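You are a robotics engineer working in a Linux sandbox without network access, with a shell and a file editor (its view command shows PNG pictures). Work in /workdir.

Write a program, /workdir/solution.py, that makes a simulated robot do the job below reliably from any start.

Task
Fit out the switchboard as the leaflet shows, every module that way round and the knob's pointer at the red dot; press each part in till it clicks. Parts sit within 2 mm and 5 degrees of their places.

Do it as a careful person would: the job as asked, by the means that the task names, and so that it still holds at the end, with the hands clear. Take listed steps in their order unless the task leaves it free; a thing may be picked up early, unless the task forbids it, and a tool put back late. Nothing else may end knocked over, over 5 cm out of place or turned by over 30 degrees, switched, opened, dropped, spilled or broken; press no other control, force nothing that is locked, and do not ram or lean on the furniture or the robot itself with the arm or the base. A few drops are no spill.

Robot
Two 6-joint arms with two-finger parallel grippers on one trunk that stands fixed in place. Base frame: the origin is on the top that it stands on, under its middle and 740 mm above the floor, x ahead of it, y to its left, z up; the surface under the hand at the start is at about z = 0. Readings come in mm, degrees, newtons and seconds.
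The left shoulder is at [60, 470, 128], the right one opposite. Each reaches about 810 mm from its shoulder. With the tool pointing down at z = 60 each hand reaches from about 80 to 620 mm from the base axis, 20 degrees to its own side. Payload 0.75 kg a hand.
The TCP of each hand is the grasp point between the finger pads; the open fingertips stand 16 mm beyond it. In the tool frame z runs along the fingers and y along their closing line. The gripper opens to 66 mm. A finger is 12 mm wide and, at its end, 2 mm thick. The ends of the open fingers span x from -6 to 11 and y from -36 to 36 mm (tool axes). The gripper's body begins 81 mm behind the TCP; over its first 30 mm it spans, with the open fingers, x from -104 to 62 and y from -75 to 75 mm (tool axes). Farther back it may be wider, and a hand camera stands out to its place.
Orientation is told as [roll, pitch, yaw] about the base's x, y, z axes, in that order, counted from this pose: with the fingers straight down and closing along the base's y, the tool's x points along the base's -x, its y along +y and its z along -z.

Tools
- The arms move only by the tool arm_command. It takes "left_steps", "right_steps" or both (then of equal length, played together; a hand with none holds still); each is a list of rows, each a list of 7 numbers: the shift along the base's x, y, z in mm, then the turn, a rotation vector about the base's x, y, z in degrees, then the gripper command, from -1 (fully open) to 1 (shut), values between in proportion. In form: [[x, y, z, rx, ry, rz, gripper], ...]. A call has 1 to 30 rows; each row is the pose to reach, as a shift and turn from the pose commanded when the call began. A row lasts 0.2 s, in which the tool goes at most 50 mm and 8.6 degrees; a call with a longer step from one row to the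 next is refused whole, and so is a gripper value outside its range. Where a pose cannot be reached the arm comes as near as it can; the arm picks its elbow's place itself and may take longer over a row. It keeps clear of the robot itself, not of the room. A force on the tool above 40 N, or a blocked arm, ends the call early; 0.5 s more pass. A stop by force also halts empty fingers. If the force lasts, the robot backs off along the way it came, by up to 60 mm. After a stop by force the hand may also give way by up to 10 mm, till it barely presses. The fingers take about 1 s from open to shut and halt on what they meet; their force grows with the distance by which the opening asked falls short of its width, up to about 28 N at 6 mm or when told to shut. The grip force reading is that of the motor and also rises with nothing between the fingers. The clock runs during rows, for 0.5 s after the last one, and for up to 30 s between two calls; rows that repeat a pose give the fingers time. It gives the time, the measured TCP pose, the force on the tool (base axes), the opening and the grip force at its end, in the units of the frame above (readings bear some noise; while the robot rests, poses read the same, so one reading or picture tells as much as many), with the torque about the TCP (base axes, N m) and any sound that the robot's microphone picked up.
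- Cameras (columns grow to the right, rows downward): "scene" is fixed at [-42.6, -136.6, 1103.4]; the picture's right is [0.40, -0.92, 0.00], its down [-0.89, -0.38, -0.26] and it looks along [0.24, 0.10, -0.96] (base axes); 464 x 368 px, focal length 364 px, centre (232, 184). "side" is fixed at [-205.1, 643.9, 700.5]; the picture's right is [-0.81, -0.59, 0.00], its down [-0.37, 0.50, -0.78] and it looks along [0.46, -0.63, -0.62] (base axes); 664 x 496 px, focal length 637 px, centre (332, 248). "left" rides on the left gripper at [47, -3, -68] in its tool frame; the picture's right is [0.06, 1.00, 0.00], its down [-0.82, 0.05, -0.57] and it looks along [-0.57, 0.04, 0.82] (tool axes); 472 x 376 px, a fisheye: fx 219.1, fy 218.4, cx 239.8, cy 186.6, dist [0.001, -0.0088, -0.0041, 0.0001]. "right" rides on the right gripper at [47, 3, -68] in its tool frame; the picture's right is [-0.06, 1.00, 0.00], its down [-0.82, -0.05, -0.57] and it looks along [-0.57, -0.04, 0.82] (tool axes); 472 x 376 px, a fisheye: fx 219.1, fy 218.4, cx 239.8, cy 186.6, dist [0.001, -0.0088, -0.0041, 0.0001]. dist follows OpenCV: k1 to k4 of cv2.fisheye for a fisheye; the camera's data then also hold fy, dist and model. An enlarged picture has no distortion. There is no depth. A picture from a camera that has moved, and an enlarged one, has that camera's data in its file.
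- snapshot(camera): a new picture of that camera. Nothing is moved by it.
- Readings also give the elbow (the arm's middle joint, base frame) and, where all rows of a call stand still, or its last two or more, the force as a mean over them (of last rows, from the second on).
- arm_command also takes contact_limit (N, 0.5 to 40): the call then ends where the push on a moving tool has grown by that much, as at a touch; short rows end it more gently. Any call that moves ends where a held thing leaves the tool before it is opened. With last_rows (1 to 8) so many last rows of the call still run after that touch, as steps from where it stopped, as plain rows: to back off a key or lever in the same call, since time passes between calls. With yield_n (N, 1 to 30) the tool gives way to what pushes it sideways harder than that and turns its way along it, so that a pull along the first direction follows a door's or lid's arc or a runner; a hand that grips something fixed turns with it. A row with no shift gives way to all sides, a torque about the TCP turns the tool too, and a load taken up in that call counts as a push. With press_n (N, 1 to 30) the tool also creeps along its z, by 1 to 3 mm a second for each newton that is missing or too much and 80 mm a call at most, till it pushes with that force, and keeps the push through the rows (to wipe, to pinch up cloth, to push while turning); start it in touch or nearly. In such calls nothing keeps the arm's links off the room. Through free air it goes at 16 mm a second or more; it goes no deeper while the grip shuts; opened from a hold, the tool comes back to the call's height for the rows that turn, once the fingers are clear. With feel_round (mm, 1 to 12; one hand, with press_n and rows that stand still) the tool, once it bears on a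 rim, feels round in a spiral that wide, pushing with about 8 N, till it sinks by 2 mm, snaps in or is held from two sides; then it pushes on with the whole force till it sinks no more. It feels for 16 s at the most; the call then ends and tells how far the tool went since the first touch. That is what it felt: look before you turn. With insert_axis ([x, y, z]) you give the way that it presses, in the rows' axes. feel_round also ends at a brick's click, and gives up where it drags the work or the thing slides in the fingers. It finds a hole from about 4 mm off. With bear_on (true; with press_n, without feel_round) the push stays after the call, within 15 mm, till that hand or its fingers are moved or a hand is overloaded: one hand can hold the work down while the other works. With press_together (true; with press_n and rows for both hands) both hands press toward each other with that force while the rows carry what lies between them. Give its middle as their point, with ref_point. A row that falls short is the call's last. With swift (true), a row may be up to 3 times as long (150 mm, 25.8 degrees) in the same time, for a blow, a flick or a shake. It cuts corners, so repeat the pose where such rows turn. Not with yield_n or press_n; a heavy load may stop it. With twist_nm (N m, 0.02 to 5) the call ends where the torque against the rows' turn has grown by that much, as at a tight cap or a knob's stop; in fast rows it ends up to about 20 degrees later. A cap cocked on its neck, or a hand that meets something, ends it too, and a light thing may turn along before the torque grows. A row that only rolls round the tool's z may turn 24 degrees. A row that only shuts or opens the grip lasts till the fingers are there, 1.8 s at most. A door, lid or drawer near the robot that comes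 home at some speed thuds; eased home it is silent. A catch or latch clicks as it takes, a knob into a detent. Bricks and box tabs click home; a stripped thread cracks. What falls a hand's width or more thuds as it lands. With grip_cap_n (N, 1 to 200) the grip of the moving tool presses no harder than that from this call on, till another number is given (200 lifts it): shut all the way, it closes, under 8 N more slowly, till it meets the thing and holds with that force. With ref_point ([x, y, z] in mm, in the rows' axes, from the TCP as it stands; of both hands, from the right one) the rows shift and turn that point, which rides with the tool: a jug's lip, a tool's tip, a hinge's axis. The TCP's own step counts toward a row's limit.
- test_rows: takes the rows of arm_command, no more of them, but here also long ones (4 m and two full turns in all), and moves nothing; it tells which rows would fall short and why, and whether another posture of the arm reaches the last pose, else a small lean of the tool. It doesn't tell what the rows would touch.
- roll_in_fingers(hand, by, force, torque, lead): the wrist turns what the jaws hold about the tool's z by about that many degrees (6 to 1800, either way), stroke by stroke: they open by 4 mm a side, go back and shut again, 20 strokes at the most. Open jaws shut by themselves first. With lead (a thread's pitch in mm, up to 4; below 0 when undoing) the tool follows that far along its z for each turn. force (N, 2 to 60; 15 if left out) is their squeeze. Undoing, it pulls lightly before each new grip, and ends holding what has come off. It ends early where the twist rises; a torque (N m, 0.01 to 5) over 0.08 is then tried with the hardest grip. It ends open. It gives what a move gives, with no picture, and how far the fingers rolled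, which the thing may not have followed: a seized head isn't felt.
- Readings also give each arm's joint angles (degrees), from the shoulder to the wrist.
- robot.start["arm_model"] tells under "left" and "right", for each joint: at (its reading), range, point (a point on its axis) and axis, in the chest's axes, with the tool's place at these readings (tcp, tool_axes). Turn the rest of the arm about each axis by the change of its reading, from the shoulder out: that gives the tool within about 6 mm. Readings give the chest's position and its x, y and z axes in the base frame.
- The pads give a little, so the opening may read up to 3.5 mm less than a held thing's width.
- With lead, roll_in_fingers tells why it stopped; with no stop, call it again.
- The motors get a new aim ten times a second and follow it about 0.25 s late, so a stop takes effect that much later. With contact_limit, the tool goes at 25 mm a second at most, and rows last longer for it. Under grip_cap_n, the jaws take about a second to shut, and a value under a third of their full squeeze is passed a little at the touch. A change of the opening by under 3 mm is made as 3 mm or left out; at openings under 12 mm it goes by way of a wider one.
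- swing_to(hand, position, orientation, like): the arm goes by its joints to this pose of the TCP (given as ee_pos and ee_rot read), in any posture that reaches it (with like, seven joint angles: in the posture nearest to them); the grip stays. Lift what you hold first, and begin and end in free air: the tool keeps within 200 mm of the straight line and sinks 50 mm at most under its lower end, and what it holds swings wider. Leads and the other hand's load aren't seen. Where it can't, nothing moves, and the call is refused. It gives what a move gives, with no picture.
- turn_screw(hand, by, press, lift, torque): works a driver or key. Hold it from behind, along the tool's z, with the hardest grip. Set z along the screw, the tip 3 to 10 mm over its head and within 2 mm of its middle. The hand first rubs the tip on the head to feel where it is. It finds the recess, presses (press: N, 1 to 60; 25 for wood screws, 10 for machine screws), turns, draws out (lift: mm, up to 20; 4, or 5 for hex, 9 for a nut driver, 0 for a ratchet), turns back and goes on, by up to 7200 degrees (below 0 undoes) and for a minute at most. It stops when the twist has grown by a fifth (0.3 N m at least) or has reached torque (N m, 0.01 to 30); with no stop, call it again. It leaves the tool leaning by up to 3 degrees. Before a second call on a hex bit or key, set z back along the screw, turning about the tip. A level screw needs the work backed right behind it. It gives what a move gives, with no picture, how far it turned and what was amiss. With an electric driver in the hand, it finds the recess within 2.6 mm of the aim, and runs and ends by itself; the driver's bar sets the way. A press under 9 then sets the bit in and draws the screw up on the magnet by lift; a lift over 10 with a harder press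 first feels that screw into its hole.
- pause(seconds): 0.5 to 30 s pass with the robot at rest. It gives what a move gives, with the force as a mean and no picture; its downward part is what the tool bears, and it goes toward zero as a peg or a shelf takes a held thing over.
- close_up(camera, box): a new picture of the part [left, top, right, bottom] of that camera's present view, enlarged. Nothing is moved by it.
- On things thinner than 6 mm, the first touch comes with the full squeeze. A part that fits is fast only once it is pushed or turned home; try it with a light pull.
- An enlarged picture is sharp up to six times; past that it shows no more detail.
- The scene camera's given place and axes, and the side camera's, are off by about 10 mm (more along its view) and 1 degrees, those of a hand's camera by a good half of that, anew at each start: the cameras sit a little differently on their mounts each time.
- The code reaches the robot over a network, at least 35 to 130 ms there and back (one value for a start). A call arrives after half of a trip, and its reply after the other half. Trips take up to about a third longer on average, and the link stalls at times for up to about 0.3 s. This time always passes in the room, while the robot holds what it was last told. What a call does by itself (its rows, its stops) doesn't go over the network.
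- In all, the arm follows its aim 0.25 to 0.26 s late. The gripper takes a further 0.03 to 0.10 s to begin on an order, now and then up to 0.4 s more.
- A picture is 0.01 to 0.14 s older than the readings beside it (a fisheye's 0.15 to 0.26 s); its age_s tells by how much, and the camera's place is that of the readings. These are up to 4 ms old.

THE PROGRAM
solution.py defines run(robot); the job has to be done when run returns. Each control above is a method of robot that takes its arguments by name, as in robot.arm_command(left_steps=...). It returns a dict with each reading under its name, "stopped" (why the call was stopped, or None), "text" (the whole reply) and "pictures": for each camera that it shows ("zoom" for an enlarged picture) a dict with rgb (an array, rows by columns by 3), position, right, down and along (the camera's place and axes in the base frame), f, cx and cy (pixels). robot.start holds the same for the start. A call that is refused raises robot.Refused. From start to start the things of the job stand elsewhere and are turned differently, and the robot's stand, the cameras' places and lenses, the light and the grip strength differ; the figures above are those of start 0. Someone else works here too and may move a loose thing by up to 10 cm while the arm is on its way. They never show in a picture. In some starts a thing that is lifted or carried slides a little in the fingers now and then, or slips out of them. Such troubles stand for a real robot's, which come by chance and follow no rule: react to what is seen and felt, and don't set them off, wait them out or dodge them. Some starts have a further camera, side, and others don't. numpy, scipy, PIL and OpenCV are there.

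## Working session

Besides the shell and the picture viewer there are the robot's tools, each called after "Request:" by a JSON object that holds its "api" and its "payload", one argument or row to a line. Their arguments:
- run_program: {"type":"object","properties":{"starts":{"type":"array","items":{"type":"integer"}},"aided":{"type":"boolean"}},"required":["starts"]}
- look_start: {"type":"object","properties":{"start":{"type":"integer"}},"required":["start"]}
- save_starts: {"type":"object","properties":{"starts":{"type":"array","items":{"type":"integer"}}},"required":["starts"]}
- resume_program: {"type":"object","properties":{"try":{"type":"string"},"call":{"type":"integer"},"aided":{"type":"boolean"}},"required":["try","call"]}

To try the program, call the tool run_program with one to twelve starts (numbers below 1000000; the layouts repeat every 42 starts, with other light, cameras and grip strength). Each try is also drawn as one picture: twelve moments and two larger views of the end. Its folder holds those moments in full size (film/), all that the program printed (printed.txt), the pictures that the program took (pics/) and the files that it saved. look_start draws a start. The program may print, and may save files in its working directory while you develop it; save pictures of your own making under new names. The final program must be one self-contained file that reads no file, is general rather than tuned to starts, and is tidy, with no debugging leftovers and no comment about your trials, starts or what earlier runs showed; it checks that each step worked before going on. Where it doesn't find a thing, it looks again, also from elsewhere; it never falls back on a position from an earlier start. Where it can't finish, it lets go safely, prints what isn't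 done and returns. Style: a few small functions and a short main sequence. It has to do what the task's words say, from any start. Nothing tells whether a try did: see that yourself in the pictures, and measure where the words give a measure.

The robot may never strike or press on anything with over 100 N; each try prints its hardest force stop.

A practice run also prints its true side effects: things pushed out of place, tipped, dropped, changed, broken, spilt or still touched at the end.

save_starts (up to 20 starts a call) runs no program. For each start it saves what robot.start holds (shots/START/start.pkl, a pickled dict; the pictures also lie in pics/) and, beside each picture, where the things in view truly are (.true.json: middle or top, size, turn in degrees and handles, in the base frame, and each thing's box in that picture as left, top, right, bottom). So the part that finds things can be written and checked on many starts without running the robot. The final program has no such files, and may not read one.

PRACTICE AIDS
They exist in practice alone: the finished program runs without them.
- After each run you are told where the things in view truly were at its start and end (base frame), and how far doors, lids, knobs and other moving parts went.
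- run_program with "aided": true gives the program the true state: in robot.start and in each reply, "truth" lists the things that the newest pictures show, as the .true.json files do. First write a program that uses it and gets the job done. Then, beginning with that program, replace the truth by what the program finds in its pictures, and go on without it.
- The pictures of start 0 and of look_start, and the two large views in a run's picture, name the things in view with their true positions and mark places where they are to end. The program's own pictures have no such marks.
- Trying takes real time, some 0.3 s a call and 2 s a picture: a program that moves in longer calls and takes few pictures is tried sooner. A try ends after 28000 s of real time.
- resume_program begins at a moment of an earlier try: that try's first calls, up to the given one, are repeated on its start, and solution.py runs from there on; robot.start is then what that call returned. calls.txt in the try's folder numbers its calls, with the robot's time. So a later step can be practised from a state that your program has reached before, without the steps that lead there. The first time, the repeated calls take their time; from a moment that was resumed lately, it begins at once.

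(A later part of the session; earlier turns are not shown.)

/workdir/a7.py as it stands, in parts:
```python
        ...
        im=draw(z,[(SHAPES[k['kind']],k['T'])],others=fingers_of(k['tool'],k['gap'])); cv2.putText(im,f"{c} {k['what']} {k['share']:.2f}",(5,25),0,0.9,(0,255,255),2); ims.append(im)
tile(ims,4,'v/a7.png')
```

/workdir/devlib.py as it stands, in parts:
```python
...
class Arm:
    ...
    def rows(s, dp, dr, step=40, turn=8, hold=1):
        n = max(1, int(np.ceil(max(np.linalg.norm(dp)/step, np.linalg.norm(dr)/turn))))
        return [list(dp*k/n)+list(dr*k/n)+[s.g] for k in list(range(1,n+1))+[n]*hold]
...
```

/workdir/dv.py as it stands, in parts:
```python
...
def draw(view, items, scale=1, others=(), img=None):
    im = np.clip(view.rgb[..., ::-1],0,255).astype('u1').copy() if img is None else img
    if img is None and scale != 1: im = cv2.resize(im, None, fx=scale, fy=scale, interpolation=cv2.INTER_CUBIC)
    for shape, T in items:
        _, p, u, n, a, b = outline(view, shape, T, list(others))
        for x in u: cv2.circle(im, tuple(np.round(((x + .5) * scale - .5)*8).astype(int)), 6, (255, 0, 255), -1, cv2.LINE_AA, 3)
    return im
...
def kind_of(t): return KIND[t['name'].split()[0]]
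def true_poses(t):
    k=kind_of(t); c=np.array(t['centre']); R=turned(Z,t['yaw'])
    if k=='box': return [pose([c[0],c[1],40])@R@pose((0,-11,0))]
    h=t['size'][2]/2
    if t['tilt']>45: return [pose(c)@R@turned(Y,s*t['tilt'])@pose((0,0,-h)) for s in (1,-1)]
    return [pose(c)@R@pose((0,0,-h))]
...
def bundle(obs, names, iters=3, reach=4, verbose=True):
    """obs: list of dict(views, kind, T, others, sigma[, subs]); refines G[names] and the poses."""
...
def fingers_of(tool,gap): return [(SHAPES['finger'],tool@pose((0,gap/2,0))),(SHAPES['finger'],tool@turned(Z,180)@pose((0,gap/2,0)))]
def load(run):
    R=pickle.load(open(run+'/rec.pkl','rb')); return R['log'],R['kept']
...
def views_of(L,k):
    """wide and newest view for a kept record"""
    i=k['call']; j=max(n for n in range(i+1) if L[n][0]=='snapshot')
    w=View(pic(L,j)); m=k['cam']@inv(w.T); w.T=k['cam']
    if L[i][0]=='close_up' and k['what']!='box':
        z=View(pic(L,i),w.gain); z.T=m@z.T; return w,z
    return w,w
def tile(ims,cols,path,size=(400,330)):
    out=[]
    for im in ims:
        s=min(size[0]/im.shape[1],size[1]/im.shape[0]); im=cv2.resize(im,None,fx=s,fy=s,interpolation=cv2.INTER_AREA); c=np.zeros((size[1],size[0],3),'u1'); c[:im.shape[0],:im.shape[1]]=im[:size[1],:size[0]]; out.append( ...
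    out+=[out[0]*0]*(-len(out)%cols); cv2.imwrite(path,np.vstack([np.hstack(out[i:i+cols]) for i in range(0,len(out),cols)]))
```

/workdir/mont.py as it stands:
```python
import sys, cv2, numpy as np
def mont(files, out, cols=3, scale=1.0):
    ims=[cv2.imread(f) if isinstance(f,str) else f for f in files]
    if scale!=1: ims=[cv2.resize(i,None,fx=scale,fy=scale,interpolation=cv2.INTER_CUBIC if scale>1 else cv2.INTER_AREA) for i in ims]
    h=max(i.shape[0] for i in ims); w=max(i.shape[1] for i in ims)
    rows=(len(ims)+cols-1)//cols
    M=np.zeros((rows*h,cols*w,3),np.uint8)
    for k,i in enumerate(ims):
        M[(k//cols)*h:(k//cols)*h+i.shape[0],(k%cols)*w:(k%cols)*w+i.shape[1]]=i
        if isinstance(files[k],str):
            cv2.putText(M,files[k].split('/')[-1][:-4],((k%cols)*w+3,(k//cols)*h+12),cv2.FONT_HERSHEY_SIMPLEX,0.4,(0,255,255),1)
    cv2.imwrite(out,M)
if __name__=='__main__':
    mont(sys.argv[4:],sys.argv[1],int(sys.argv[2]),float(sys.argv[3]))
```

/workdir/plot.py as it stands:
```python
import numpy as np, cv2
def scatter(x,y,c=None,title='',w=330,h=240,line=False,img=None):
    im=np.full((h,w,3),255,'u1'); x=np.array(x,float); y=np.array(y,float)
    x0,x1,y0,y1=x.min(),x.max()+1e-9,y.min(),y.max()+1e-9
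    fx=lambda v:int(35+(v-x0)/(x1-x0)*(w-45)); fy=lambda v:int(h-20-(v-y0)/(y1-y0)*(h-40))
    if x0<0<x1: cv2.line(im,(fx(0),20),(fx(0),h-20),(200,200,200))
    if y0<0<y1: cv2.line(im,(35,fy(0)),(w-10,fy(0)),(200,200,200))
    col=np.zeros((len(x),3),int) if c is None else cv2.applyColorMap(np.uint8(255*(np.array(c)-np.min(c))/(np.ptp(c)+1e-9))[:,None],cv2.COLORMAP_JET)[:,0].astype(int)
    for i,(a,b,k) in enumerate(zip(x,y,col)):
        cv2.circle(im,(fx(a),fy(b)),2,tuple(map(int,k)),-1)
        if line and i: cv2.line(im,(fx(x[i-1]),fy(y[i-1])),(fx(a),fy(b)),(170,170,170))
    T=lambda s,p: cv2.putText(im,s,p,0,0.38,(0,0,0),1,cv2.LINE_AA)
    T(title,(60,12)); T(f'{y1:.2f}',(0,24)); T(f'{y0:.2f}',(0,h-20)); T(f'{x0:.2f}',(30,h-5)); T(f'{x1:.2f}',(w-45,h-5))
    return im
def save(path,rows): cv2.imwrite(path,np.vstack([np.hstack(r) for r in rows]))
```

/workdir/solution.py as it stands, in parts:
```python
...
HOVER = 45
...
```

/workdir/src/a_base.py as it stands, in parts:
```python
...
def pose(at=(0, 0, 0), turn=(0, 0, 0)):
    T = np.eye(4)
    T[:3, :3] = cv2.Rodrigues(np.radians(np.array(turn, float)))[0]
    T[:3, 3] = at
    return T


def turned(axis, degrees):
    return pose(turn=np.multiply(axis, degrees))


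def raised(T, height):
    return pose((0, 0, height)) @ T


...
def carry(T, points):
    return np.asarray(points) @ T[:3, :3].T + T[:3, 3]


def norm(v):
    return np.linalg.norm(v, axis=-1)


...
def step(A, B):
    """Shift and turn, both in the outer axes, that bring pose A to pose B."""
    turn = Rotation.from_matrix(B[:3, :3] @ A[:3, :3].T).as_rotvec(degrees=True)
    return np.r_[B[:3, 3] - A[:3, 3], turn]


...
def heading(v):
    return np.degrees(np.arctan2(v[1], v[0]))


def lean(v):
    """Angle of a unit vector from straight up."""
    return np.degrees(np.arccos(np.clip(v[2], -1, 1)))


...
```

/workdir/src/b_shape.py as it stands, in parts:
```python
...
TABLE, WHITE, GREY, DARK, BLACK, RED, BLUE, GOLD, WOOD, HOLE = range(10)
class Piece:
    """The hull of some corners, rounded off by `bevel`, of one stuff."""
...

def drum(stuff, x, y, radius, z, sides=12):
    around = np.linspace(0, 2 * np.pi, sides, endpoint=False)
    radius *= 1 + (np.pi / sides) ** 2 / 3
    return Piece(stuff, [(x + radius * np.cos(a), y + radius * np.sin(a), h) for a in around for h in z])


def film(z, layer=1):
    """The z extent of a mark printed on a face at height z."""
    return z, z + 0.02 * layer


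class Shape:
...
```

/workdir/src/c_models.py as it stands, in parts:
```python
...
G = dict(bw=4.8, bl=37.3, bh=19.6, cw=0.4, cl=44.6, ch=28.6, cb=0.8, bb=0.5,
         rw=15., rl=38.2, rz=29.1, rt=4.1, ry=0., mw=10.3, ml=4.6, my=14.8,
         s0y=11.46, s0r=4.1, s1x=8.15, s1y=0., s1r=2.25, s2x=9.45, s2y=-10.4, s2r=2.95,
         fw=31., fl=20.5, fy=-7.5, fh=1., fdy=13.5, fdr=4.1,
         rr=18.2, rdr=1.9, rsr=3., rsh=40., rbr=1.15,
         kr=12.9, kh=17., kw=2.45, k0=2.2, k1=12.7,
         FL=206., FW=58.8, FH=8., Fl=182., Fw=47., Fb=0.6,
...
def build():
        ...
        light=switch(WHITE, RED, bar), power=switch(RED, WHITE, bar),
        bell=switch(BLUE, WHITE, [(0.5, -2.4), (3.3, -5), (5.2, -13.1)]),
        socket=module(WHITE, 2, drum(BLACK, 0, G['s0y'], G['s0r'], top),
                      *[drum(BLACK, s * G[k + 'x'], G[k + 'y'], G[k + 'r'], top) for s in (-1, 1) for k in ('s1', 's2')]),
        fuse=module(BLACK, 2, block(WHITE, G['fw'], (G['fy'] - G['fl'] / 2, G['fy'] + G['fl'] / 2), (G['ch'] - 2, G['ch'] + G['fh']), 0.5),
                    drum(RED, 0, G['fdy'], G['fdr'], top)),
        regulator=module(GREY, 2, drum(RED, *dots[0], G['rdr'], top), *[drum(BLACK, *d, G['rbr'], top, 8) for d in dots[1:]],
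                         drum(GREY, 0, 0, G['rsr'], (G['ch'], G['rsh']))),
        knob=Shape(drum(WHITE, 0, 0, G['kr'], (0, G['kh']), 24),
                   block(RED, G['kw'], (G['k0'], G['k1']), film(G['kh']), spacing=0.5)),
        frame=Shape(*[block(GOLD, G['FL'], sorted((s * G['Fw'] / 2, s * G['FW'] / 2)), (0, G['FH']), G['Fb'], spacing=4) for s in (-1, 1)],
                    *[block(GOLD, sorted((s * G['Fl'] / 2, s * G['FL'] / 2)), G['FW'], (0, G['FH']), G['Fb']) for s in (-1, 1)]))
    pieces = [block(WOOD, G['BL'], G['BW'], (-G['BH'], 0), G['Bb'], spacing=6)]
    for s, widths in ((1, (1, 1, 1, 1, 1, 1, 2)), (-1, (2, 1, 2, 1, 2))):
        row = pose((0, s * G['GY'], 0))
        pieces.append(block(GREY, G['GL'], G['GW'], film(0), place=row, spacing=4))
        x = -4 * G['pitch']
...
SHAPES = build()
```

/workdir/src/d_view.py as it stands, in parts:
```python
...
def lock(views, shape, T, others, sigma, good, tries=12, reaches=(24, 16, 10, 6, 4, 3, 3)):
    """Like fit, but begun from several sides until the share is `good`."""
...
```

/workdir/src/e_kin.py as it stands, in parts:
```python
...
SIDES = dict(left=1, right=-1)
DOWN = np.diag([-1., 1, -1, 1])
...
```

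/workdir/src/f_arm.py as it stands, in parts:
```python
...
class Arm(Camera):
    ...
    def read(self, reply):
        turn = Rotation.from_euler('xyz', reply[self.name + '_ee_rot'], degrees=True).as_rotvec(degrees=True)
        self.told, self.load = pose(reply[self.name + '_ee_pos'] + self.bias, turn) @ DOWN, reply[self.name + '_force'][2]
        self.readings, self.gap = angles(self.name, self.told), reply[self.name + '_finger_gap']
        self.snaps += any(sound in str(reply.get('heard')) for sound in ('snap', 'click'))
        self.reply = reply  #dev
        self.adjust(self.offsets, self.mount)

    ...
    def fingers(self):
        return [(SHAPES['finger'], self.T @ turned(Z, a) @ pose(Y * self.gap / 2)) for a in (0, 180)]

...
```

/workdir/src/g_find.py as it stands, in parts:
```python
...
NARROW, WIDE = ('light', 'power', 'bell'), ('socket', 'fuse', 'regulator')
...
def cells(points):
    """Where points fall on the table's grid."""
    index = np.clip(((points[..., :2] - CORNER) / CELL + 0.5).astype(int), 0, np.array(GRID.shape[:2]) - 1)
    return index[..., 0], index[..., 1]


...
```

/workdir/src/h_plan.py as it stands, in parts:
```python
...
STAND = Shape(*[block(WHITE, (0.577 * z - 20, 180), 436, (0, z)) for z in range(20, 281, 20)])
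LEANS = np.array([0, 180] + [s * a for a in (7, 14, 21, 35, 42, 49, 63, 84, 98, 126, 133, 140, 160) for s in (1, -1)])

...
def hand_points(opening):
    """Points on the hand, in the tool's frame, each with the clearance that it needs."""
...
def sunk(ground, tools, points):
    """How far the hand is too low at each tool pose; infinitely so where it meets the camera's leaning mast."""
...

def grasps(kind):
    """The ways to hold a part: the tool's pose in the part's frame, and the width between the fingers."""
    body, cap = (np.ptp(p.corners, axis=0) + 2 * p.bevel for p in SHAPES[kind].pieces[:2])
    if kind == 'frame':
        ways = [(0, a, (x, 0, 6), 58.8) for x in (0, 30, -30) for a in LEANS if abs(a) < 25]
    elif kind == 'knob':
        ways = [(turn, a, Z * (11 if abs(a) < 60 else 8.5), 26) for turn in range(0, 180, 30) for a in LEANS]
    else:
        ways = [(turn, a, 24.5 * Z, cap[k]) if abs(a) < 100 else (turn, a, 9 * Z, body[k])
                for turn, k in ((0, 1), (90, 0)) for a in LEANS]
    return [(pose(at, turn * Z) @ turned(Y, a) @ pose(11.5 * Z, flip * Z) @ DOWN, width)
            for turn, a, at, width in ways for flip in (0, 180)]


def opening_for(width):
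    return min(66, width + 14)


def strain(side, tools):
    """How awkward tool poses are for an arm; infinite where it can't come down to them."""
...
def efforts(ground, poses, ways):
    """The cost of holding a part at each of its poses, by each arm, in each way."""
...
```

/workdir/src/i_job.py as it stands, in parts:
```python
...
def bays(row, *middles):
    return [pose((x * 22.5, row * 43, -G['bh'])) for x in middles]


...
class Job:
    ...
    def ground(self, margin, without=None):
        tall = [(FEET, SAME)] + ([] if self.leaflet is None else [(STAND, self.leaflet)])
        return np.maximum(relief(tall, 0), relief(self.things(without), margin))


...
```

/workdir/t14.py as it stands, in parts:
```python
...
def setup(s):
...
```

```bash
cd /workdir; cat > t16.py <<'EOF'
from t14 import *
import dv
note=lambda *a:None; dv.note=note
cases=[(1,172,-379),(2,198,383),(3,90,13),(11,5,322),(14,173,343),(17,200,382),(32,144,-353),(40,154,355),(9,93,331),(9,153,-337),(18,179,-412),(38,211,-417)]
for s,x,y in cases:
    job=setup(s); p=min(job.parts,key=lambda p:norm(carry(p.T,SHAPES[p.kind].middle)[:2]-[x,y]))
    g=job.ground(3,p); mid=SHAPES[p.kind].middle
    print('==',s,x,y,'dist',norm(np.array([x,abs(y)])-[60,470]).round())
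    for name,ways in (('y',grasps(p.kind)),('z',[(pose(mid)@turned(X,90)@turned(Y,a)@pose(9*Z,flip*Z)@DOWN,30) for a in range(-180,180,6) for flip in (0,180)])):
        tools=p.T@np.array([w for w,_ in ways]); w=np.array([w for _,w in ways])
        ok=(tools[:,2,2]<-0.63)&(np.abs(tools[:,2,1])<0.5); tools=tools[ok]; w=w[ok]
        st=np.min([strain(side,tools) for side in SIDES],0)
        su=np.array([sunk(g,t[None],hand_points(opening_for(ww)))[0] for t,ww in zip(tools,w)])
        su2=sunk(g,raised(tools,HOVER+10),hand_points(66))
        o=np.argsort(su+100*~np.isfinite(st))[:5]
        print('  ',name,[(int(lean(-tools[i][:3,2])),float(st[i].round(1)),float(su[i].round()),float(su2[i].round())) for i in o], 'reachable',np.isfinite(st).sum(),'of',len(st))
EOF
python3 t16.py
```

```text
== 1 172 -379 dist 144.0
   y [(34, 0.0, 5.0, -50.0), (20, 0.2, 13.0, -42.0), (41, 0.0, 24.0, -31.0), (0, 1.2, 29.0, -26.0), (48, 0.0, 43.0, -12.0)] reachable 6 of 16
   z [(36, 1.8, 97.0, 50.0), (42, 1.6, 99.0, 50.0), (36, 0.8, 100.0, 50.0), (13, 1.9, 101.0, 49.0), (13, 1.6, 101.0, 49.0)] reachable 27 of 34
== 2 198 383 dist 163.0
   y [(49, 0.2, 7.0, -48.0), (42, 0.3, 20.0, -35.0), (0, 1.0, 55.0, 18.0), (0, 1.0, 55.0, 18.0), (14, 1.0, 56.0, 18.0)] reachable 13 of 16
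   z [(19, 0.2, 1.0, -53.0), (24, 0.1, 1.0, -53.0), (30, 0.0, 1.0, -53.0), (36, 0.0, 1.0, -52.0), (42, 0.0, 2.0, -52.0)] reachable 17 of 34
== 3 90 13 dist 458.0
   y [(49, 2.6, 47.0, 1.0), (49, 2.4, 47.0, 1.0), (42, 2.6, 48.0, 1.0), (42, 2.6, 48.0, 1.0), (41, inf, 54.0, -1.0)] reachable 12 of 16
   z [(13, 0.0, 0.0, -53.0), (19, 0.0, 1.0, -53.0), (19, 0.1, 1.0, -53.0), (24, 0.1, 1.0, -53.0), (24, 0.1, 1.0, -53.0)] reachable 20 of 34
== 11 5 322 dist 158.0
   y [(42, 0.3, 20.0, 28.0), (49, 0.2, 35.0, -20.0), (0, 1.1, 85.0, 40.0), (0, 1.1, 85.0, 40.0), (14, 0.9, 85.0, 42.0)] reachable 8 of 16
   z [(6, 1.7, -1.0, -54.0), (24, 0.1, 1.0, -53.0), (30, 0.0, 1.0, -53.0), (42, 0.0, 1.0, -52.0), (36, 0.0, 1.0, -52.0)] reachable 18 of 34
== 14 173 343 dist 170.0
   y [(49, 0.4, 26.0, -29.0), (41, 1.3, 27.0, -21.0), (20, 0.8, 29.0, -17.0), (20, 0.9, 29.0, -17.0), (41, 0.5, 31.0, -21.0)] reachable 13 of 16
   z [(13, 0.3, 0.0, -53.0), (19, 0.2, 1.0, -53.0), (24, 0.0, 1.0, -53.0), (30, 0.0, 1.0, -53.0), (36, 0.0, 1.0, -52.0)] reachable 15 of 34
== 17 200 382 dist 165.0
   y [(42, 0.0, 10.0, -45.0), (14, 0.4, 16.0, -39.0), (0, 1.1, 28.0, -27.0), (49, 0.0, 29.0, -26.0), (20, 2.8, 64.0, 9.0)] reachable 6 of 16
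   z [(19, 0.4, 1.0, -28.0), (24, 0.6, 1.0, -53.0), (48, 0.9, 1.0, -53.0), (30, 0.2, 1.0, -53.0), (42, 0.8, 1.0, -52.0)] reachable 34 of 34
== 32 144 -353 dist 144.0
   y [(0, 1.4, 95.0, 40.0), (0, 1.4, 95.0, 40.0), (14, 1.2, 97.0, 42.0), (14, 1.3, 97.0, 42.0), (20, 1.4, 97.0, 42.0)] reachable 12 of 16
   z [(30, 0.1, 1.0, -53.0), (42, 0.0, 1.0, -52.0), (36, 0.0, 1.0, -52.0), (48, 0.0, 6.0, -49.0), (24, 0.2, 13.0, -42.0)] reachable 15 of 34
== 40 154 355 dist 149.0
   y [(42, 0.0, 7.0, -48.0), (49, 0.0, 26.0, -29.0), (14, 0.7, 95.0, 39.0), (0, 1.7, 95.0, 40.0), (0, 1.4, 95.0, 40.0)] reachable 7 of 16
   z [(24, 0.3, 1.0, 39.0), (24, 0.9, 1.0, 39.0), (30, 0.9, 1.0, 39.0), (30, 0.2, 1.0, 39.0), (36, 0.1, 1.0, 39.0)] reachable 31 of 34
== 9 93 331 dist 143.0
   y [(0, 1.3, 95.0, 40.0), (0, 1.3, 95.0, 40.0), (14, 1.6, 97.0, 42.0), (14, 1.6, 97.0, 42.0), (20, 1.3, 97.0, 42.0)] reachable 11 of 16
   z [(42, 0.0, 1.0, -52.0), (36, 0.1, 1.0, -52.0), (30, 0.1, 14.0, -41.0), (48, 0.0, 15.0, -40.0), (24, 0.3, 16.0, -39.0)] reachable 11 of 34
== 9 153 -337 dist 162.0
   y [(49, 0.5, 42.0, 37.0), (42, 0.6, 48.0, 34.0), (34, 0.6, 52.0, 21.0), (34, 1.3, 52.0, 21.0), (41, 0.5, 53.0, 15.0)] reachable 12 of 16
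   z [(19, 0.2, 1.0, -53.0), (24, 0.1, 1.0, -53.0), (30, 0.0, 1.0, -53.0), (36, 0.0, 7.0, -48.0), (42, 0.0, 22.0, -33.0)] reachable 12 of 34
== 18 179 -412 dist 132.0
   y [(0, 1.6, 95.0, 40.0), (0, 1.6, 95.0, 40.0), (14, 1.3, 97.0, 42.0), (14, 1.5, 97.0, 42.0), (41, 1.6, 98.0, 43.0)] reachable 12 of 16
   z [(24, 0.3, 93.0, 39.0), (48, 0.0, 94.0, 42.0), (19, 0.5, 94.0, 40.0), (42, 0.0, 95.0, 38.0), (36, 0.1, 95.0, 39.0)] reachable 17 of 34
== 38 211 -417 dist 160.0
   y [(42, 0.1, 0.0, -55.0), (49, 0.1, 19.0, -36.0), (14, 1.1, 83.0, 30.0), (14, 0.7, 83.0, 30.0), (0, 1.1, 85.0, 30.0)] reachable 13 of 16
   z [(8, 1.2, -0.0, -54.0), (13, 1.1, 0.0, -53.0), (19, 0.2, 1.0, -53.0), (24, 0.1, 1.0, -53.0), (30, 0.0, 1.0, -53.0)] reachable 22 of 34
```

```bash
cd /workdir; python3 - <<'EOF'
import re
s=open('src/h_plan.py').read()
old=s[s.index('def grasps(kind):'):s.index('def opening_for')]
new='''def grasps(kind):
    """The ways to hold a part: the tool's pose in the part's frame, and the width between the fingers."""
    body, cap = (np.ptp(p.corners, axis=0) + 2 * p.bevel for p in SHAPES[kind].pieces[:2])
    if kind == 'frame':
        ways = [(pose((x, 0, 6)), a, 58.8) for x in (0, 30, -30) for a in LEANS if abs(a) < 25]
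    elif kind == 'knob':
        ways = [(pose(Z * (11 if abs(a) < 60 else 8.5), turn * Z), a, 26) for turn in range(0, 180, 30) for a in LEANS]
    else:
        ways = [(pose(24.5 * Z, turn * Z), a, cap[k]) if abs(a) < 100 else (pose(9 * Z, turn * Z), a, body[k])
                for turn, k in ((0, 1), (90, 0)) for a in LEANS]
    if kind in NARROW:
        ways += [(pose((0, y, 15), 90 * X), s * a, 30) for y in (0, 11, -11) for s in (1, -1) for a in range(48, 133, 14)]
    return [(pinch @ turned(Y, a) @ pose(11.5 * Z, flip * Z) @ DOWN, width) for pinch, a, width in ways for flip in (0, 180)]


'''
s=s.replace(old,new); open('src/h_plan.py','w').write(s)
EOF
cat > t17.py <<'EOF'
from t14 import *
import dv
note=lambda *a:None; dv.note=note
# can every part be taken at all, lying on either side, other parts still there?
for s in range(int(sys.argv[1]),42,int(sys.argv[2])):
    job=setup(s); out=[]
    for p in job.parts:
        ways=grasps(p.kind); g=job.ground(3,p)
        Ts=[p.T]
        if lean(p.T[:3,2])>45:
            m=carry(p.T,SHAPES[p.kind].middle); Ts.append(pose(m)@turned(Z,180)@pose(-m)@p.T)
        c=efforts(g,Ts,ways)
        for T,cc in zip(Ts,c):
            if not np.isfinite(cc).any() or cc.min()>3: out.append((p.kind,carry(T,SHAPES[p.kind].middle)[:2].round().tolist(),round(heading(T[:3,2])),float(cc.min().round(1))))
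    if out: print(s,out,flush=True)
EOF
python3 t17.py 0 2 > o1.txt & python3 t17.py 1 2 > o2.txt; wait; cat o1.txt o2.txt
```

```text
18 [('power', [179.0, -412.0], 96, inf)]
1 [('light', [172.0, -379.0], 52, inf), ('light', [172.0, -379.0], -128, inf)]
```

```bash
cd /workdir; cat > t18.py <<'EOF'
from t14 import *
for s,x,y,flip in [(1,172,-379,0),(1,172,-379,1),(18,179,-412,1),(18,179,-412,0)]:
    job=setup(s); p=min(job.parts,key=lambda p:norm(carry(p.T,SHAPES[p.kind].middle)[:2]-[x,y]))
    g=job.ground(3,p); m=carry(p.T,SHAPES[p.kind].middle); T=pose(m)@turned(Z,180*flip)@pose(-m)@p.T
    ways=grasps(p.kind); tools=T@np.array([w for w,_ in ways]); w=np.array([w for _,w in ways])
    ok=(tools[:,2,2]<-0.63)&(np.abs(tools[:,2,1])<0.5); tools=tools[ok]; w=w[ok]
    st=np.min([strain(side,tools) for side in SIDES],0); rows=[]
    for t,ww,s_ in zip(tools,w,st):
        P=hand_points(opening_for(ww)); at=carry(t,P[:,:3]); d=g[cells(at)]+P[:,3]-at[:,2]; i=d.argmax()
        rows.append((float(d[i].round()),int(lean(-t[:3,2])),float(ww),float(s_.round(1)),P[i].round().tolist(),at[i].round().tolist(),float(norm(at[i,:2]-[60,-470]).round())))
    print(s,flip); [print('   ',r) for r in sorted(rows)[:7]]
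EOF
python3 t18.py; python3 a9.py 2>&1 | head -5
```

```text
1 0
    (-5.0, 20, 45.135200000000005, inf, [6.0, -30.0, 16.0, 0.0], [156.0, -351.0, 5.0], 153.0)
    (-4.0, 34, 45.135200000000005, inf, [6.0, -30.0, 16.0, 0.0], [155.0, -353.0, 5.0], 151.0)
    (-4.0, 41, 45.135200000000005, inf, [6.0, -30.0, 16.0, 0.0], [155.0, -353.0, 5.0], 150.0)
    (0.0, 48, 45.135200000000005, inf, [18.0, 44.0, -30.0, 6.0], [238.0, -365.0, 25.0], 207.0)
    (5.0, 34, 45.135200000000005, 0.0, [-107.0, 20.0, -100.0, 8.0], [255.0, -241.0, 43.0], 301.0)
    (13.0, 20, 45.135200000000005, 0.2, [59.0, 12.0, -58.0, 8.0], [149.0, -389.0, 97.0], 120.0)
    (24.0, 41, 45.135200000000005, 0.0, [-107.0, 20.0, -100.0, 8.0], [256.0, -239.0, 24.0], 303.0)
1 1
    (-5.0, 14, 45.135200000000005, inf, [6.0, -30.0, 16.0, 0.0], [146.0, -364.0, 6.0], 137.0)
    (-2.0, 42, 37.7476, inf, [6.0, -26.0, 16.0, 0.0], [157.0, -357.0, 3.0], 149.0)
    (-2.0, 49, 37.7476, inf, [6.0, -26.0, 16.0, 0.0], [156.0, -357.0, 3.0], 148.0)
    (7.0, 42, 30.0, 1.0, [-24.0, 75.0, -81.0, 8.0], [176.0, -463.0, 103.0], 116.0)
    (11.0, 42, 30.0, 0.2, [-107.0, 20.0, -100.0, 8.0], [316.0, -463.0, 20.0], 256.0)
    (24.0, 14, 45.135200000000005, 0.7, [30.0, 12.0, -58.0, 8.0], [150.0, -387.0, 86.0], 122.0)
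    (28.0, 42, 37.7476, 0.0, [-107.0, 20.0, -100.0, 8.0], [256.0, -240.0, 20.0], 302.0)
18 1
    (-2.0, 15, 30.0, inf, [6.0, 24.0, 16.0, 0.0], [197.0, -435.0, 2.0], 141.0)
    (-1.0, 28, 30.0, inf, [6.0, 24.0, 16.0, 0.0], [195.0, -435.0, 1.0], 140.0)
    (-0.0, 42, 30.0, inf, [6.0, 24.0, 16.0, 0.0], [194.0, -435.0, 1.0], 138.0)
    (4.0, 42, 30.0, 0.0, [-107.0, 20.0, -100.0, 8.0], [341.0, -377.0, 24.0], 296.0)
    (12.0, 28, 30.0, 0.2, [59.0, -12.0, -58.0, 8.0], [173.0, -436.0, 98.0], 118.0)
    (20.0, 15, 30.0, 0.7, [59.0, -12.0, -58.0, 8.0], [152.0, -437.0, 90.0], 98.0)
    (77.0, 6, 30.0, 1.5, [13.0, -31.0, -10.0, 4.0], [181.0, -446.0, 28.0], 123.0)
18 0
    (-2.0, 15, 30.0, inf, [6.0, -24.0, 16.0, 0.0], [192.0, -386.0, 2.0], 156.0)
    (-1.0, 28, 30.0, 0.1, [-6.0, 24.0, 16.0, 0.0], [190.0, -386.0, 1.0], 155.0)
    (-1.0, 28, 30.0, inf, [6.0, -24.0, 16.0, 0.0], [190.0, -386.0, 1.0], 155.0)
    (-0.0, 42, 30.0, inf, [6.0, -24.0, 16.0, 0.0], [188.0, -387.0, 1.0], 153.0)
    (8.0, 42, 30.0, 0.0, [-107.0, 20.0, -100.0, 8.0], [341.0, -373.0, 20.0], 297.0)
    (20.0, 15, 30.0, 0.5, [59.0, 12.0, -58.0, 8.0], [147.0, -393.0, 90.0], 116.0)
    (54.0, 6, 30.0, 1.2, [18.0, -22.0, -30.0, 6.0], [173.0, -429.0, 54.0], 121.0)
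{'rx0': -20.2, 'rx1': 12.69, 'ry': 73.9, 'rz0': -81.43, 'rz1': -101.33, 'mx': -106.74, 'my': 17.67, 'mz0': -107.08, 'mz1': -126.42, 'cx': 56.57, 'cy': 8.42, 'cz0': -80.98, 'cz1': -94.34, 'wr': 25.08, 'wz': -203.69, 'fx': 27.42, 'fy': 59.47, 'fz': -54.95, 'pr': 24.06, 'px': 13.52, 'pz': 77.07, 'ps': 0.43, 'fr': 57.08, 'fh': 55.33, 'br': 113.4, 'bh': 98.82, 'bx': 1.08, 'ux': -5.06, 'ur': 32.24, 'uh': 196.83, 'fr2': 0.0}
[-15.81 -10.76  -6.2   -1.85  -0.09   2.54   6.46   9.51  52.53]
[-18.32 -11.57  -8.7   -2.63   0.17   2.31   6.88  15.69  26.28]
left True [ 179. -127.   18.] [ 0.71 -0.21 -0.68] 53 [-92.  53.  58.  52.  66. -97.]
right False [ 161. -462.  140.] [-0.13 -0.75 -0.64] 26 [ 51. -21. 143. -22. 103. -25.]
```

```bash
cd /workdir; python3 - <<'EOF'
s=open('src/h_plan.py').read()
s=s.replace("LEANS = np.array([0, 180] + [s * a for a in (7, 14, 21, 35, 42, 49, 63, 84, 98, 126, 133, 140, 160) for s in (1, -1)])","LEANS = [0, 180] + [s * a for a in (*range(7, 71, 7), 84, 98, 112, 119, 126, 133, 140, 160) for s in (1, -1)]")
s=s.replace("for a in range(48, 133, 14)]","for a in range(48, 133, 7)]")
open('src/h_plan.py','w').write(s)
EOF
python3 t17.py 0 2 > o1.txt & python3 t17.py 1 2 > o2.txt; wait; cat o1.txt o2.txt;  (python3 t14.py 0 2 > o1.txt & python3 t14.py 1 2 > o2.txt; wait) ; cat o1.txt o2.txt | sort -n
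```

```text
0 18 lll lll l7 r rr l14 rrr l r ll rr r r28 l7 r
1 32 llr rrr rrr rr rrr lr rr r7 r lr rr r r l21 r
2 16 lll ll ll rr7 rr7 l21 rl7 l r ll rr l rr l r14
3 25 llr llr lrr rrr7 lr7 lr14 r r21 r lr rr r r14 l14 r
4 26 lr7 lr7 llr rr rr l14 rrr lr7 r lr rrr r r14 l7 r
5 12 rl ll ll rl r7 l rl lr14 r7 lr7 rr r rl7 l r7
6 24 ll lll7 lr r rrr l rr7 l7 r14 ll14 rrr7 r r14 l7 r14
7 11 l ll lll ll rl7 l14 rl l r ll rl l7 r7 l r7
8 13 ll lll ll rr rr l7 r r r lll rr r7 r21 l r
9 20 l lll7 ll7 r7 r lr r7 l r lll rrr r14 r l r7
10 12 ll lll lr rr rr l rr l r7 l21 rr r r28 l r7
11 10 lll ll lll ll r l r l r l7 r r14 r l r
12 13 lr r21 rrr rrr rr l14 r l r l7 r r7 r l14 r
13 12 lr7 lr7 lr7 r r l r l r ll rrr r r l r
14 10 lll l ll rl7 rr7 l7 rl l rr l rl l14 r l r14
15 23 rl ll ll7 rr rr l rr l rl7 lll rrl rl7 r7 l r
16 21 lll lll lr r rrr l r l7 r7 lll rr7 r r7 l7 r
17 11 lll ll ll rl7 rl7 l14 rl l r ll rl l r14 l7 r14
18 23 lll7 ll7 lll7 rr rr lr rr r7 r ll rrr r r l14 r
19 17 ll ll ll r7 rr l7 rl l r lll rrr r14 r l r7
20 14 lll lll ll r14 r14 l14 rl l r ll rl l7 r7 l r14
21 16 ll l lll rl rl l rl l7 r7 lr rrr r r21 l r
22 17 lll7 l7 lr7 r r lr rr r r lr rrr r r l7 r
23 26 lll ll lll rl rrl l7 rl l7 r ll rrr7 l r7 l r7
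24 13 ll lll ll r7 rrr l14 rr7 l r l rr r7 r28 l7 r
25 19 l ll llr rr rr l rr l r14 ll rrr7 r r14 l r14
26 17 ll ll lll rr7 rr l7 rr7 l r ll rrr r14 r l r7
27 20 ll ll lll rr rrr l r l r7 lll rr r7 r7 l r
28 15 ll lll lll rl rl7 l7 rl l r7 ll rl l21 r7 l r7
29 32 ll lll lll r rrr l21 rrr l7 r ll rrr r r l7 r7
30 12 lr lr r21 rr r l14 rr l r l rrr r r l r
31 20 lr llr lr r rrr l7 rr l14 r7 lr14 rr r rr7 l14 r7
32 17 lll l lll7 rr rrr l r7 l r21 l rl14 r7 r14 l7 r7
33 15 ll7 ll7 llr7 rrr rr lr rr7 l7 r ll7 rr r7 r l14 r
34 13 lr llr lr r rrr l rr l r ll rr r7 r l r
35 14 lr7 lr7 lr7 r r lr rr l7 r7 ll7 rrl r21 r l7 r
36 30 lll l7 ll7 rrr7 rr7 lr rrr14 l7 r lll rrr r14 r l7 r
37 30 lr llr rrr rrr r lr rr r7 r lr rrr r7 r28 lr7 r
38 17 lr7 l llr r rr l7 r lr7 r lr rrr r r7 l r
39 9 ll7 l7 llr7 rr rr lr rr7 l7 r l7 rr r7 r l14 r
40 16 lll ll ll rl rl7 l7 rl l r7 l rrl rl r21 l r14
41 19 ll7 ll7 lr7 rrr rr lr rr l7 r ll7 rrr r7 r l14 r
```

```bash
cd /workdir; cat > a10.py <<'EOF'
from dv import *
ims=[]
for run in ('014_start8','014_start2','014_start3'):
    L,K=load('runs/'+run); ks=[k for k in K if k.get('kind')=='knob']
    print(run,[(k['call'],k['what'][0]) for k in ks if k['what']!='hold'],len(ks))
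    hs=[k for k in ks if k['what']=='hold']
    for k in [k for k in ks if k['what']!='hold'][:2]+hs[:1]+hs[4:5]:
        w,z=views_of(L,k); im=np.clip(z.rgb[...,::-1],0,255).astype('u1').copy(); cv2.putText(im,f"{run[4:]} {k['call']} {k['what']}",(5,25),0,0.8,(0,255,255),2); ims.append(im)
tile(ims,4,'v/a7.png',(400,400))
EOF
python3 a10.py
```

```text
014_start8 [(106, 'i'), (400, 's')] 82
014_start2 [(86, 'i'), (102, 'i'), (118, 'i'), (153, 's')] 9
014_start3 [(138, 'i'), (253, 's'), (261, 'i')] 17
```

View /workdir/v/a7.png

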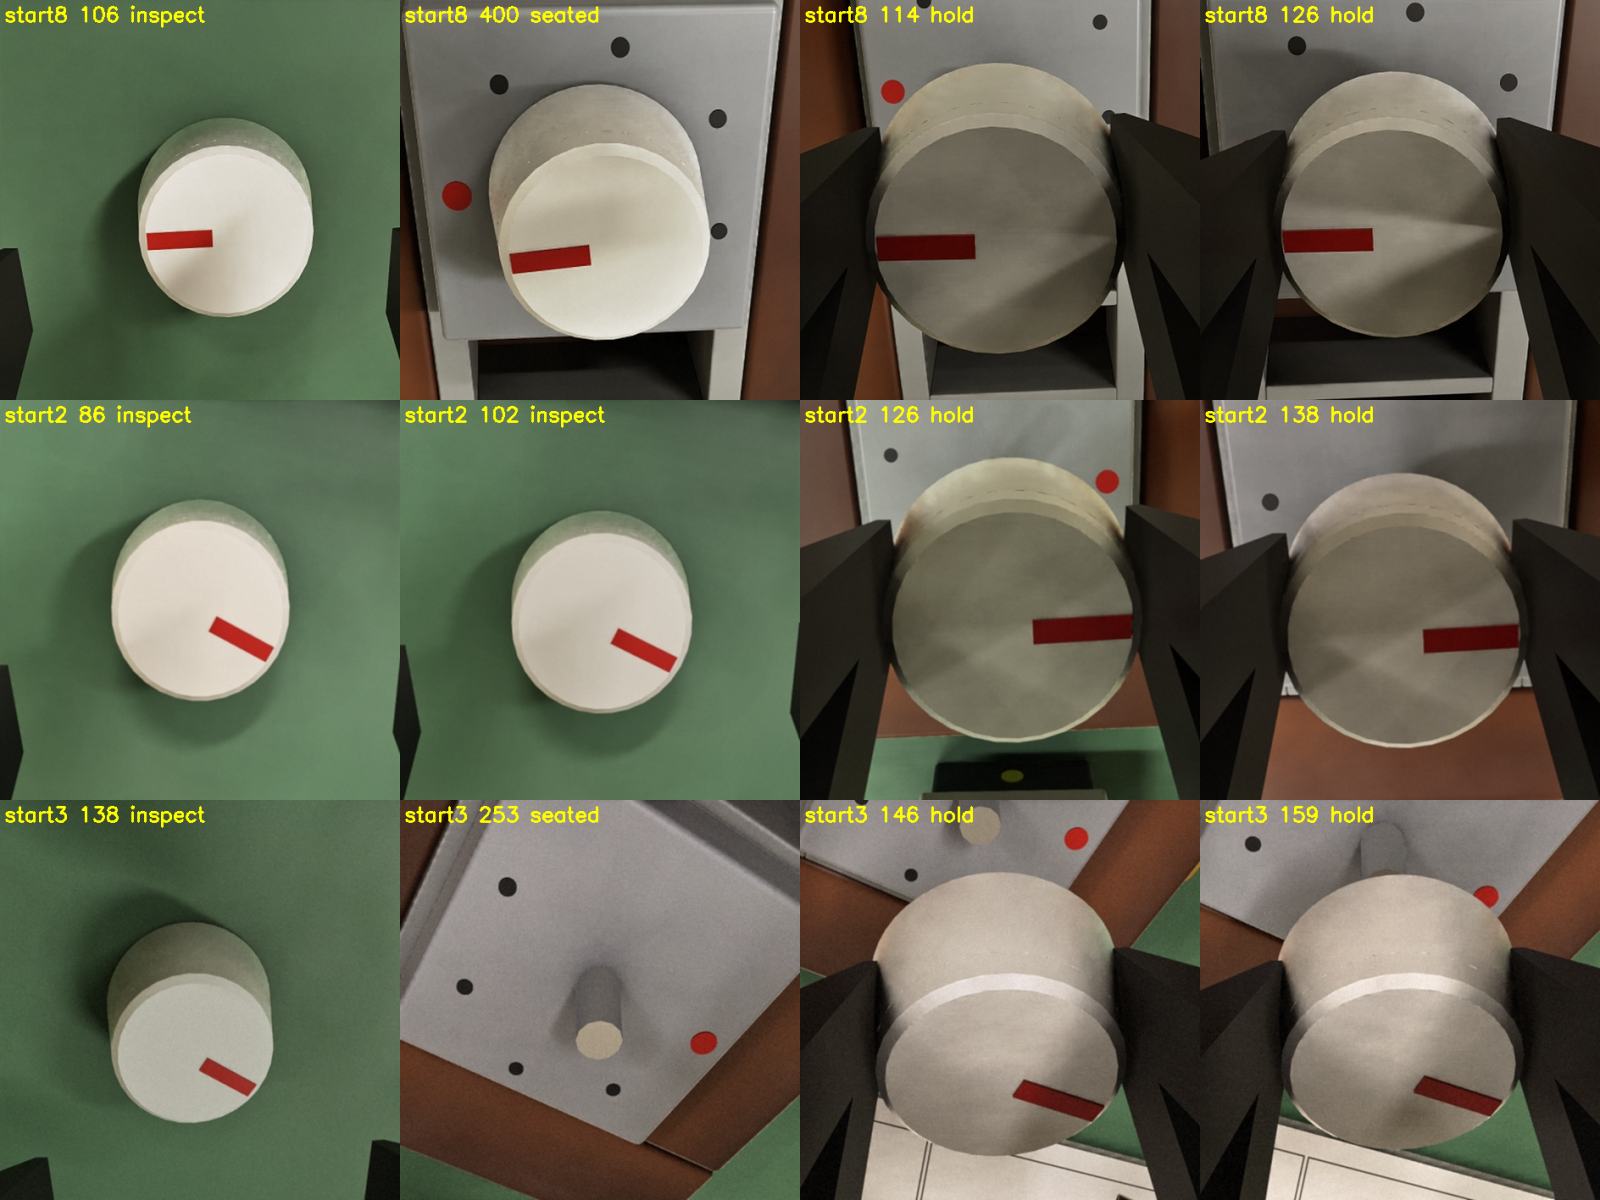

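```bash
cd /workdir; python3 - <<'EOF'
s=open('src/c_models.py').read()
s=s.replace("kr=12.9, kh=17., kw=2.45, k0=2.2, k1=12.7,","kr=13., kb=13., kc=1., kd=1., kh=17., kw=2.4, k0=2.0, k1=11.8,")
s=s.replace("knob=Shape(drum(WHITE, 0, 0, G['kr'], (0, G['kh']), 24),","knob=Shape(Piece(WHITE, [*ring(G['kb'], 0), *ring(G['kr'], G['kh'] - G['kd']), *ring(G['kr'] - G['kc'], G['kh'])]),")
open('src/c_models.py','w').write(s)
s=open('src/b_shape.py').read()
old=s[s.index('def drum('):s.index('def film(')]
new='''def ring(radius, z, sides=32):
    around = np.linspace(0, 2 * np.pi, sides, endpoint=False)
    return np.c_[np.cos(around), np.sin(around), 0 * around] * radius * (1 + (np.pi / sides) ** 2 / 3) + z * Z


def drum(stuff, x, y, radius, z, sides=12):
    return Piece(stuff, np.vstack([ring(radius, h, sides) for h in z]) + [x, y, 0])


'''
s=s.replace(old,new); open('src/b_shape.py','w').write(s)
EOF
cat > a11.py <<'EOF'
from dv import *
obs=[]
for run in ('014_start8','014_start2','014_start3'):
    L,K=load('runs/'+run); ks=[k for k in K if k.get('kind')=='knob']
    hs=[k for k in ks if k['what']=='hold']
    for k in [k for k in ks if k['what']!='hold']+hs[:6]+hs[6::12]:
        t={kind_of(x):x for x in L[k['call']][2]['truth']}
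        if 'knob' not in t or t['knob']['tilt']>1.5 or k['share']<0.3: continue
        w,z=views_of(L,k); c=np.array(t['knob']['centre'],float); h=t['knob']['size'][2]
        T0=pose(c-[0,0,8.5],heading(k['T'][:3,0])*Z)
        oth=fingers_of(k['tool'],k['gap'])
        if 'box' in t:
            B=true_poses(t['box'])[0]; oth+=[(SHAPES['box'],B)]
            B2=min((B,B@turned(Z,180)),key=lambda B:norm((B@bays(1,3)[0])[:2,3]-t['regulator']['centre'][:2])) if 'regulator' in t else B
            oth+=[(SHAPES['regulator'],B2@bays(1,3)[0])]
        T,sh=lock([z],SHAPES['knob'],T0,oth,(3,3,1,.3,.3,5),0.95,8,(24,14,8,5,3))
        print(run,k['call'],k['what'],t['knob']['centre'],t['knob']['size'],t['knob']['tilt'],t['knob']['yaw'],round(heading(T[:3,0]),1),step(T0,T),round(sh,2))
        obs.append(dict(views=[z],kind='knob',T=T,T0=T0,others=oth,sigma=(1,1,.4,.15,.15,5),k=k,run=run))
pickle.dump(obs,open('knob.pkl','wb'))
bundle(obs,'kr kb kc kd k0 k1 kw'.split(),4,6); bundle(obs,'kr kb kc kd kh k0 k1 kw'.split(),3,3)
for o in obs: print(o['run'],o['k']['call'],step(o['T0'],o['T']))
tile([draw(o['views'][0],[(SHAPES['knob'],o['T'])],others=o['others']) for o in obs[::len(obs)//8]][:8],4,'v/a7.png',(400,400))
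EOF
python3 a11.py
```

```text
014_start8 106 inspect [159.0, -348.0, 9.0] [27.0, 26.0, 17.0] 0 -135.0 -133.9 [-5.12 -1.16 -1.01 -0.02 -0.01  0.14] 0.81
014_start8 400 seated [261.0, -65.0, 58.0] [27.0, 26.0, 17.0] 0 -85.0 -86.0 [ 0.33 -2.29 -0.62  0.   -0.03  1.28] 0.77
014_start8 114 hold [263.0, -70.0, 108.0] [27.0, 26.0, 17.0] 1 -92.0 -91.7 [ 0.24 -1.9  -0.21 -0.03 -0.    1.5 ] 0.5
014_start2 86 inspect [173.0, -390.0, 9.0] [27.0, 26.0, 17.0] 0 28.0 28.4 [ 1.1   3.38 -0.69 -0.03  0.04  0.07] 0.87
014_start2 102 inspect [173.0, -390.0, 9.0] [27.0, 26.0, 17.0] 0 28.0 28.4 [ 1.13  3.19 -0.43 -0.03  0.04  0.09] 0.79
014_start2 118 inspect [173.0, -390.0, 9.0] [27.0, 26.0, 17.0] 0 28.0 28.1 [ 1.25  3.37 -1.32 -0.03  0.03 -0.59] 0.93
014_start2 153 seated [365.0, -54.0, 58.0] [27.0, 26.0, 17.0] 0 -90.0 -89.6 [-0.38 -0.23 -0.1  -0.01  0.01  0.39] 0.46
014_start2 126 hold [367.0, -55.0, 104.0] [27.0, 26.0, 17.0] 1 -91.0 -90.0 [-0.75  4.43 -0.07  0.01  0.04  1.18] 0.6
014_start2 129 hold [365.0, -54.0, 87.0] [27.0, 26.0, 17.0] 1 -90.0 -89.2 [-1.02  3.44  0.01 -0.03  0.02  1.77] 0.6
014_start3 138 inspect [321.0, -420.0, 9.0] [27.0, 26.0, 17.0] 0 79.0 78.0 [ 0.72  2.74 -0.36  0.   -0.03  1.34] 0.8
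014_start3 146 hold [442.0, -37.0, 106.0] [27.0, 26.0, 17.0] 1 -2.0 -5.7 [ 0.    3.04  0.17 -0.01 -0.01  1.12] 0.49
res 0.468 kr=12.89 kb=12.98 kc=0.97 kd=1.10 k0=2.02 k1=11.67 kw=2.52
res 0.617 kr=12.87 kb=12.96 kc=0.94 kd=1.13 k0=2.02 k1=11.64 kw=2.55
res 0.536 kr=12.87 kb=12.96 kc=0.93 kd=1.12 k0=2.02 k1=11.64 kw=2.56
res 0.453 kr=12.87 kb=12.96 kc=0.91 kd=1.11 k0=2.02 k1=11.64 kw=2.56
sd kr=0.02 kb=0.04 kc=0.20 kd=0.08 k0=0.02 k1=0.03 kw=0.02
res 0.399 kr=12.84 kb=12.97 kc=0.82 kd=1.08 kh=17.06 k0=2.02 k1=11.62 kw=2.55
res 0.436 kr=12.83 kb=12.99 kc=0.79 kd=1.10 kh=17.07 k0=2.01 k1=11.60 kw=2.54
res 0.472 kr=12.83 kb=13.01 kc=0.76 kd=1.12 kh=17.06 k0=2.01 k1=11.59 kw=2.53
sd kr=0.03 kb=0.09 kc=0.22 kd=0.09 kh=0.22 k0=0.02 k1=0.04 kw=0.02
014_start8 106 [-5.05 -1.1  -0.73 -0.02 -0.02 -1.27]
014_start8 400 [ 0.38 -2.65  0.3   0.02 -0.01  1.55]
014_start8 114 [ 0.22 -1.8  -0.06  0.02  0.   -0.78]
014_start2 86 [ 1.01  3.43 -0.24 -0.03  0.02  0.37]
014_start2 102 [ 1.05  3.32 -0.27 -0.04  0.02  0.32]
014_start2 118 [ 1.11  3.32 -0.33 -0.02  0.03  0.02]
014_start2 153 [-0.4  -0.2   0.04  0.    0.    0.43]
014_start2 126 [-0.72  4.35  0.11 -0.04  0.02  3.11]
014_start2 129 [-0.98  3.52  0.45 -0.03  0.02  3.43]
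014_start3 138 [ 0.87  2.46  0.38 -0.02  0.02  2.49]
014_start3 146 [ 0.1   2.98  0.26 -0.02 -0.02  2.57]
```

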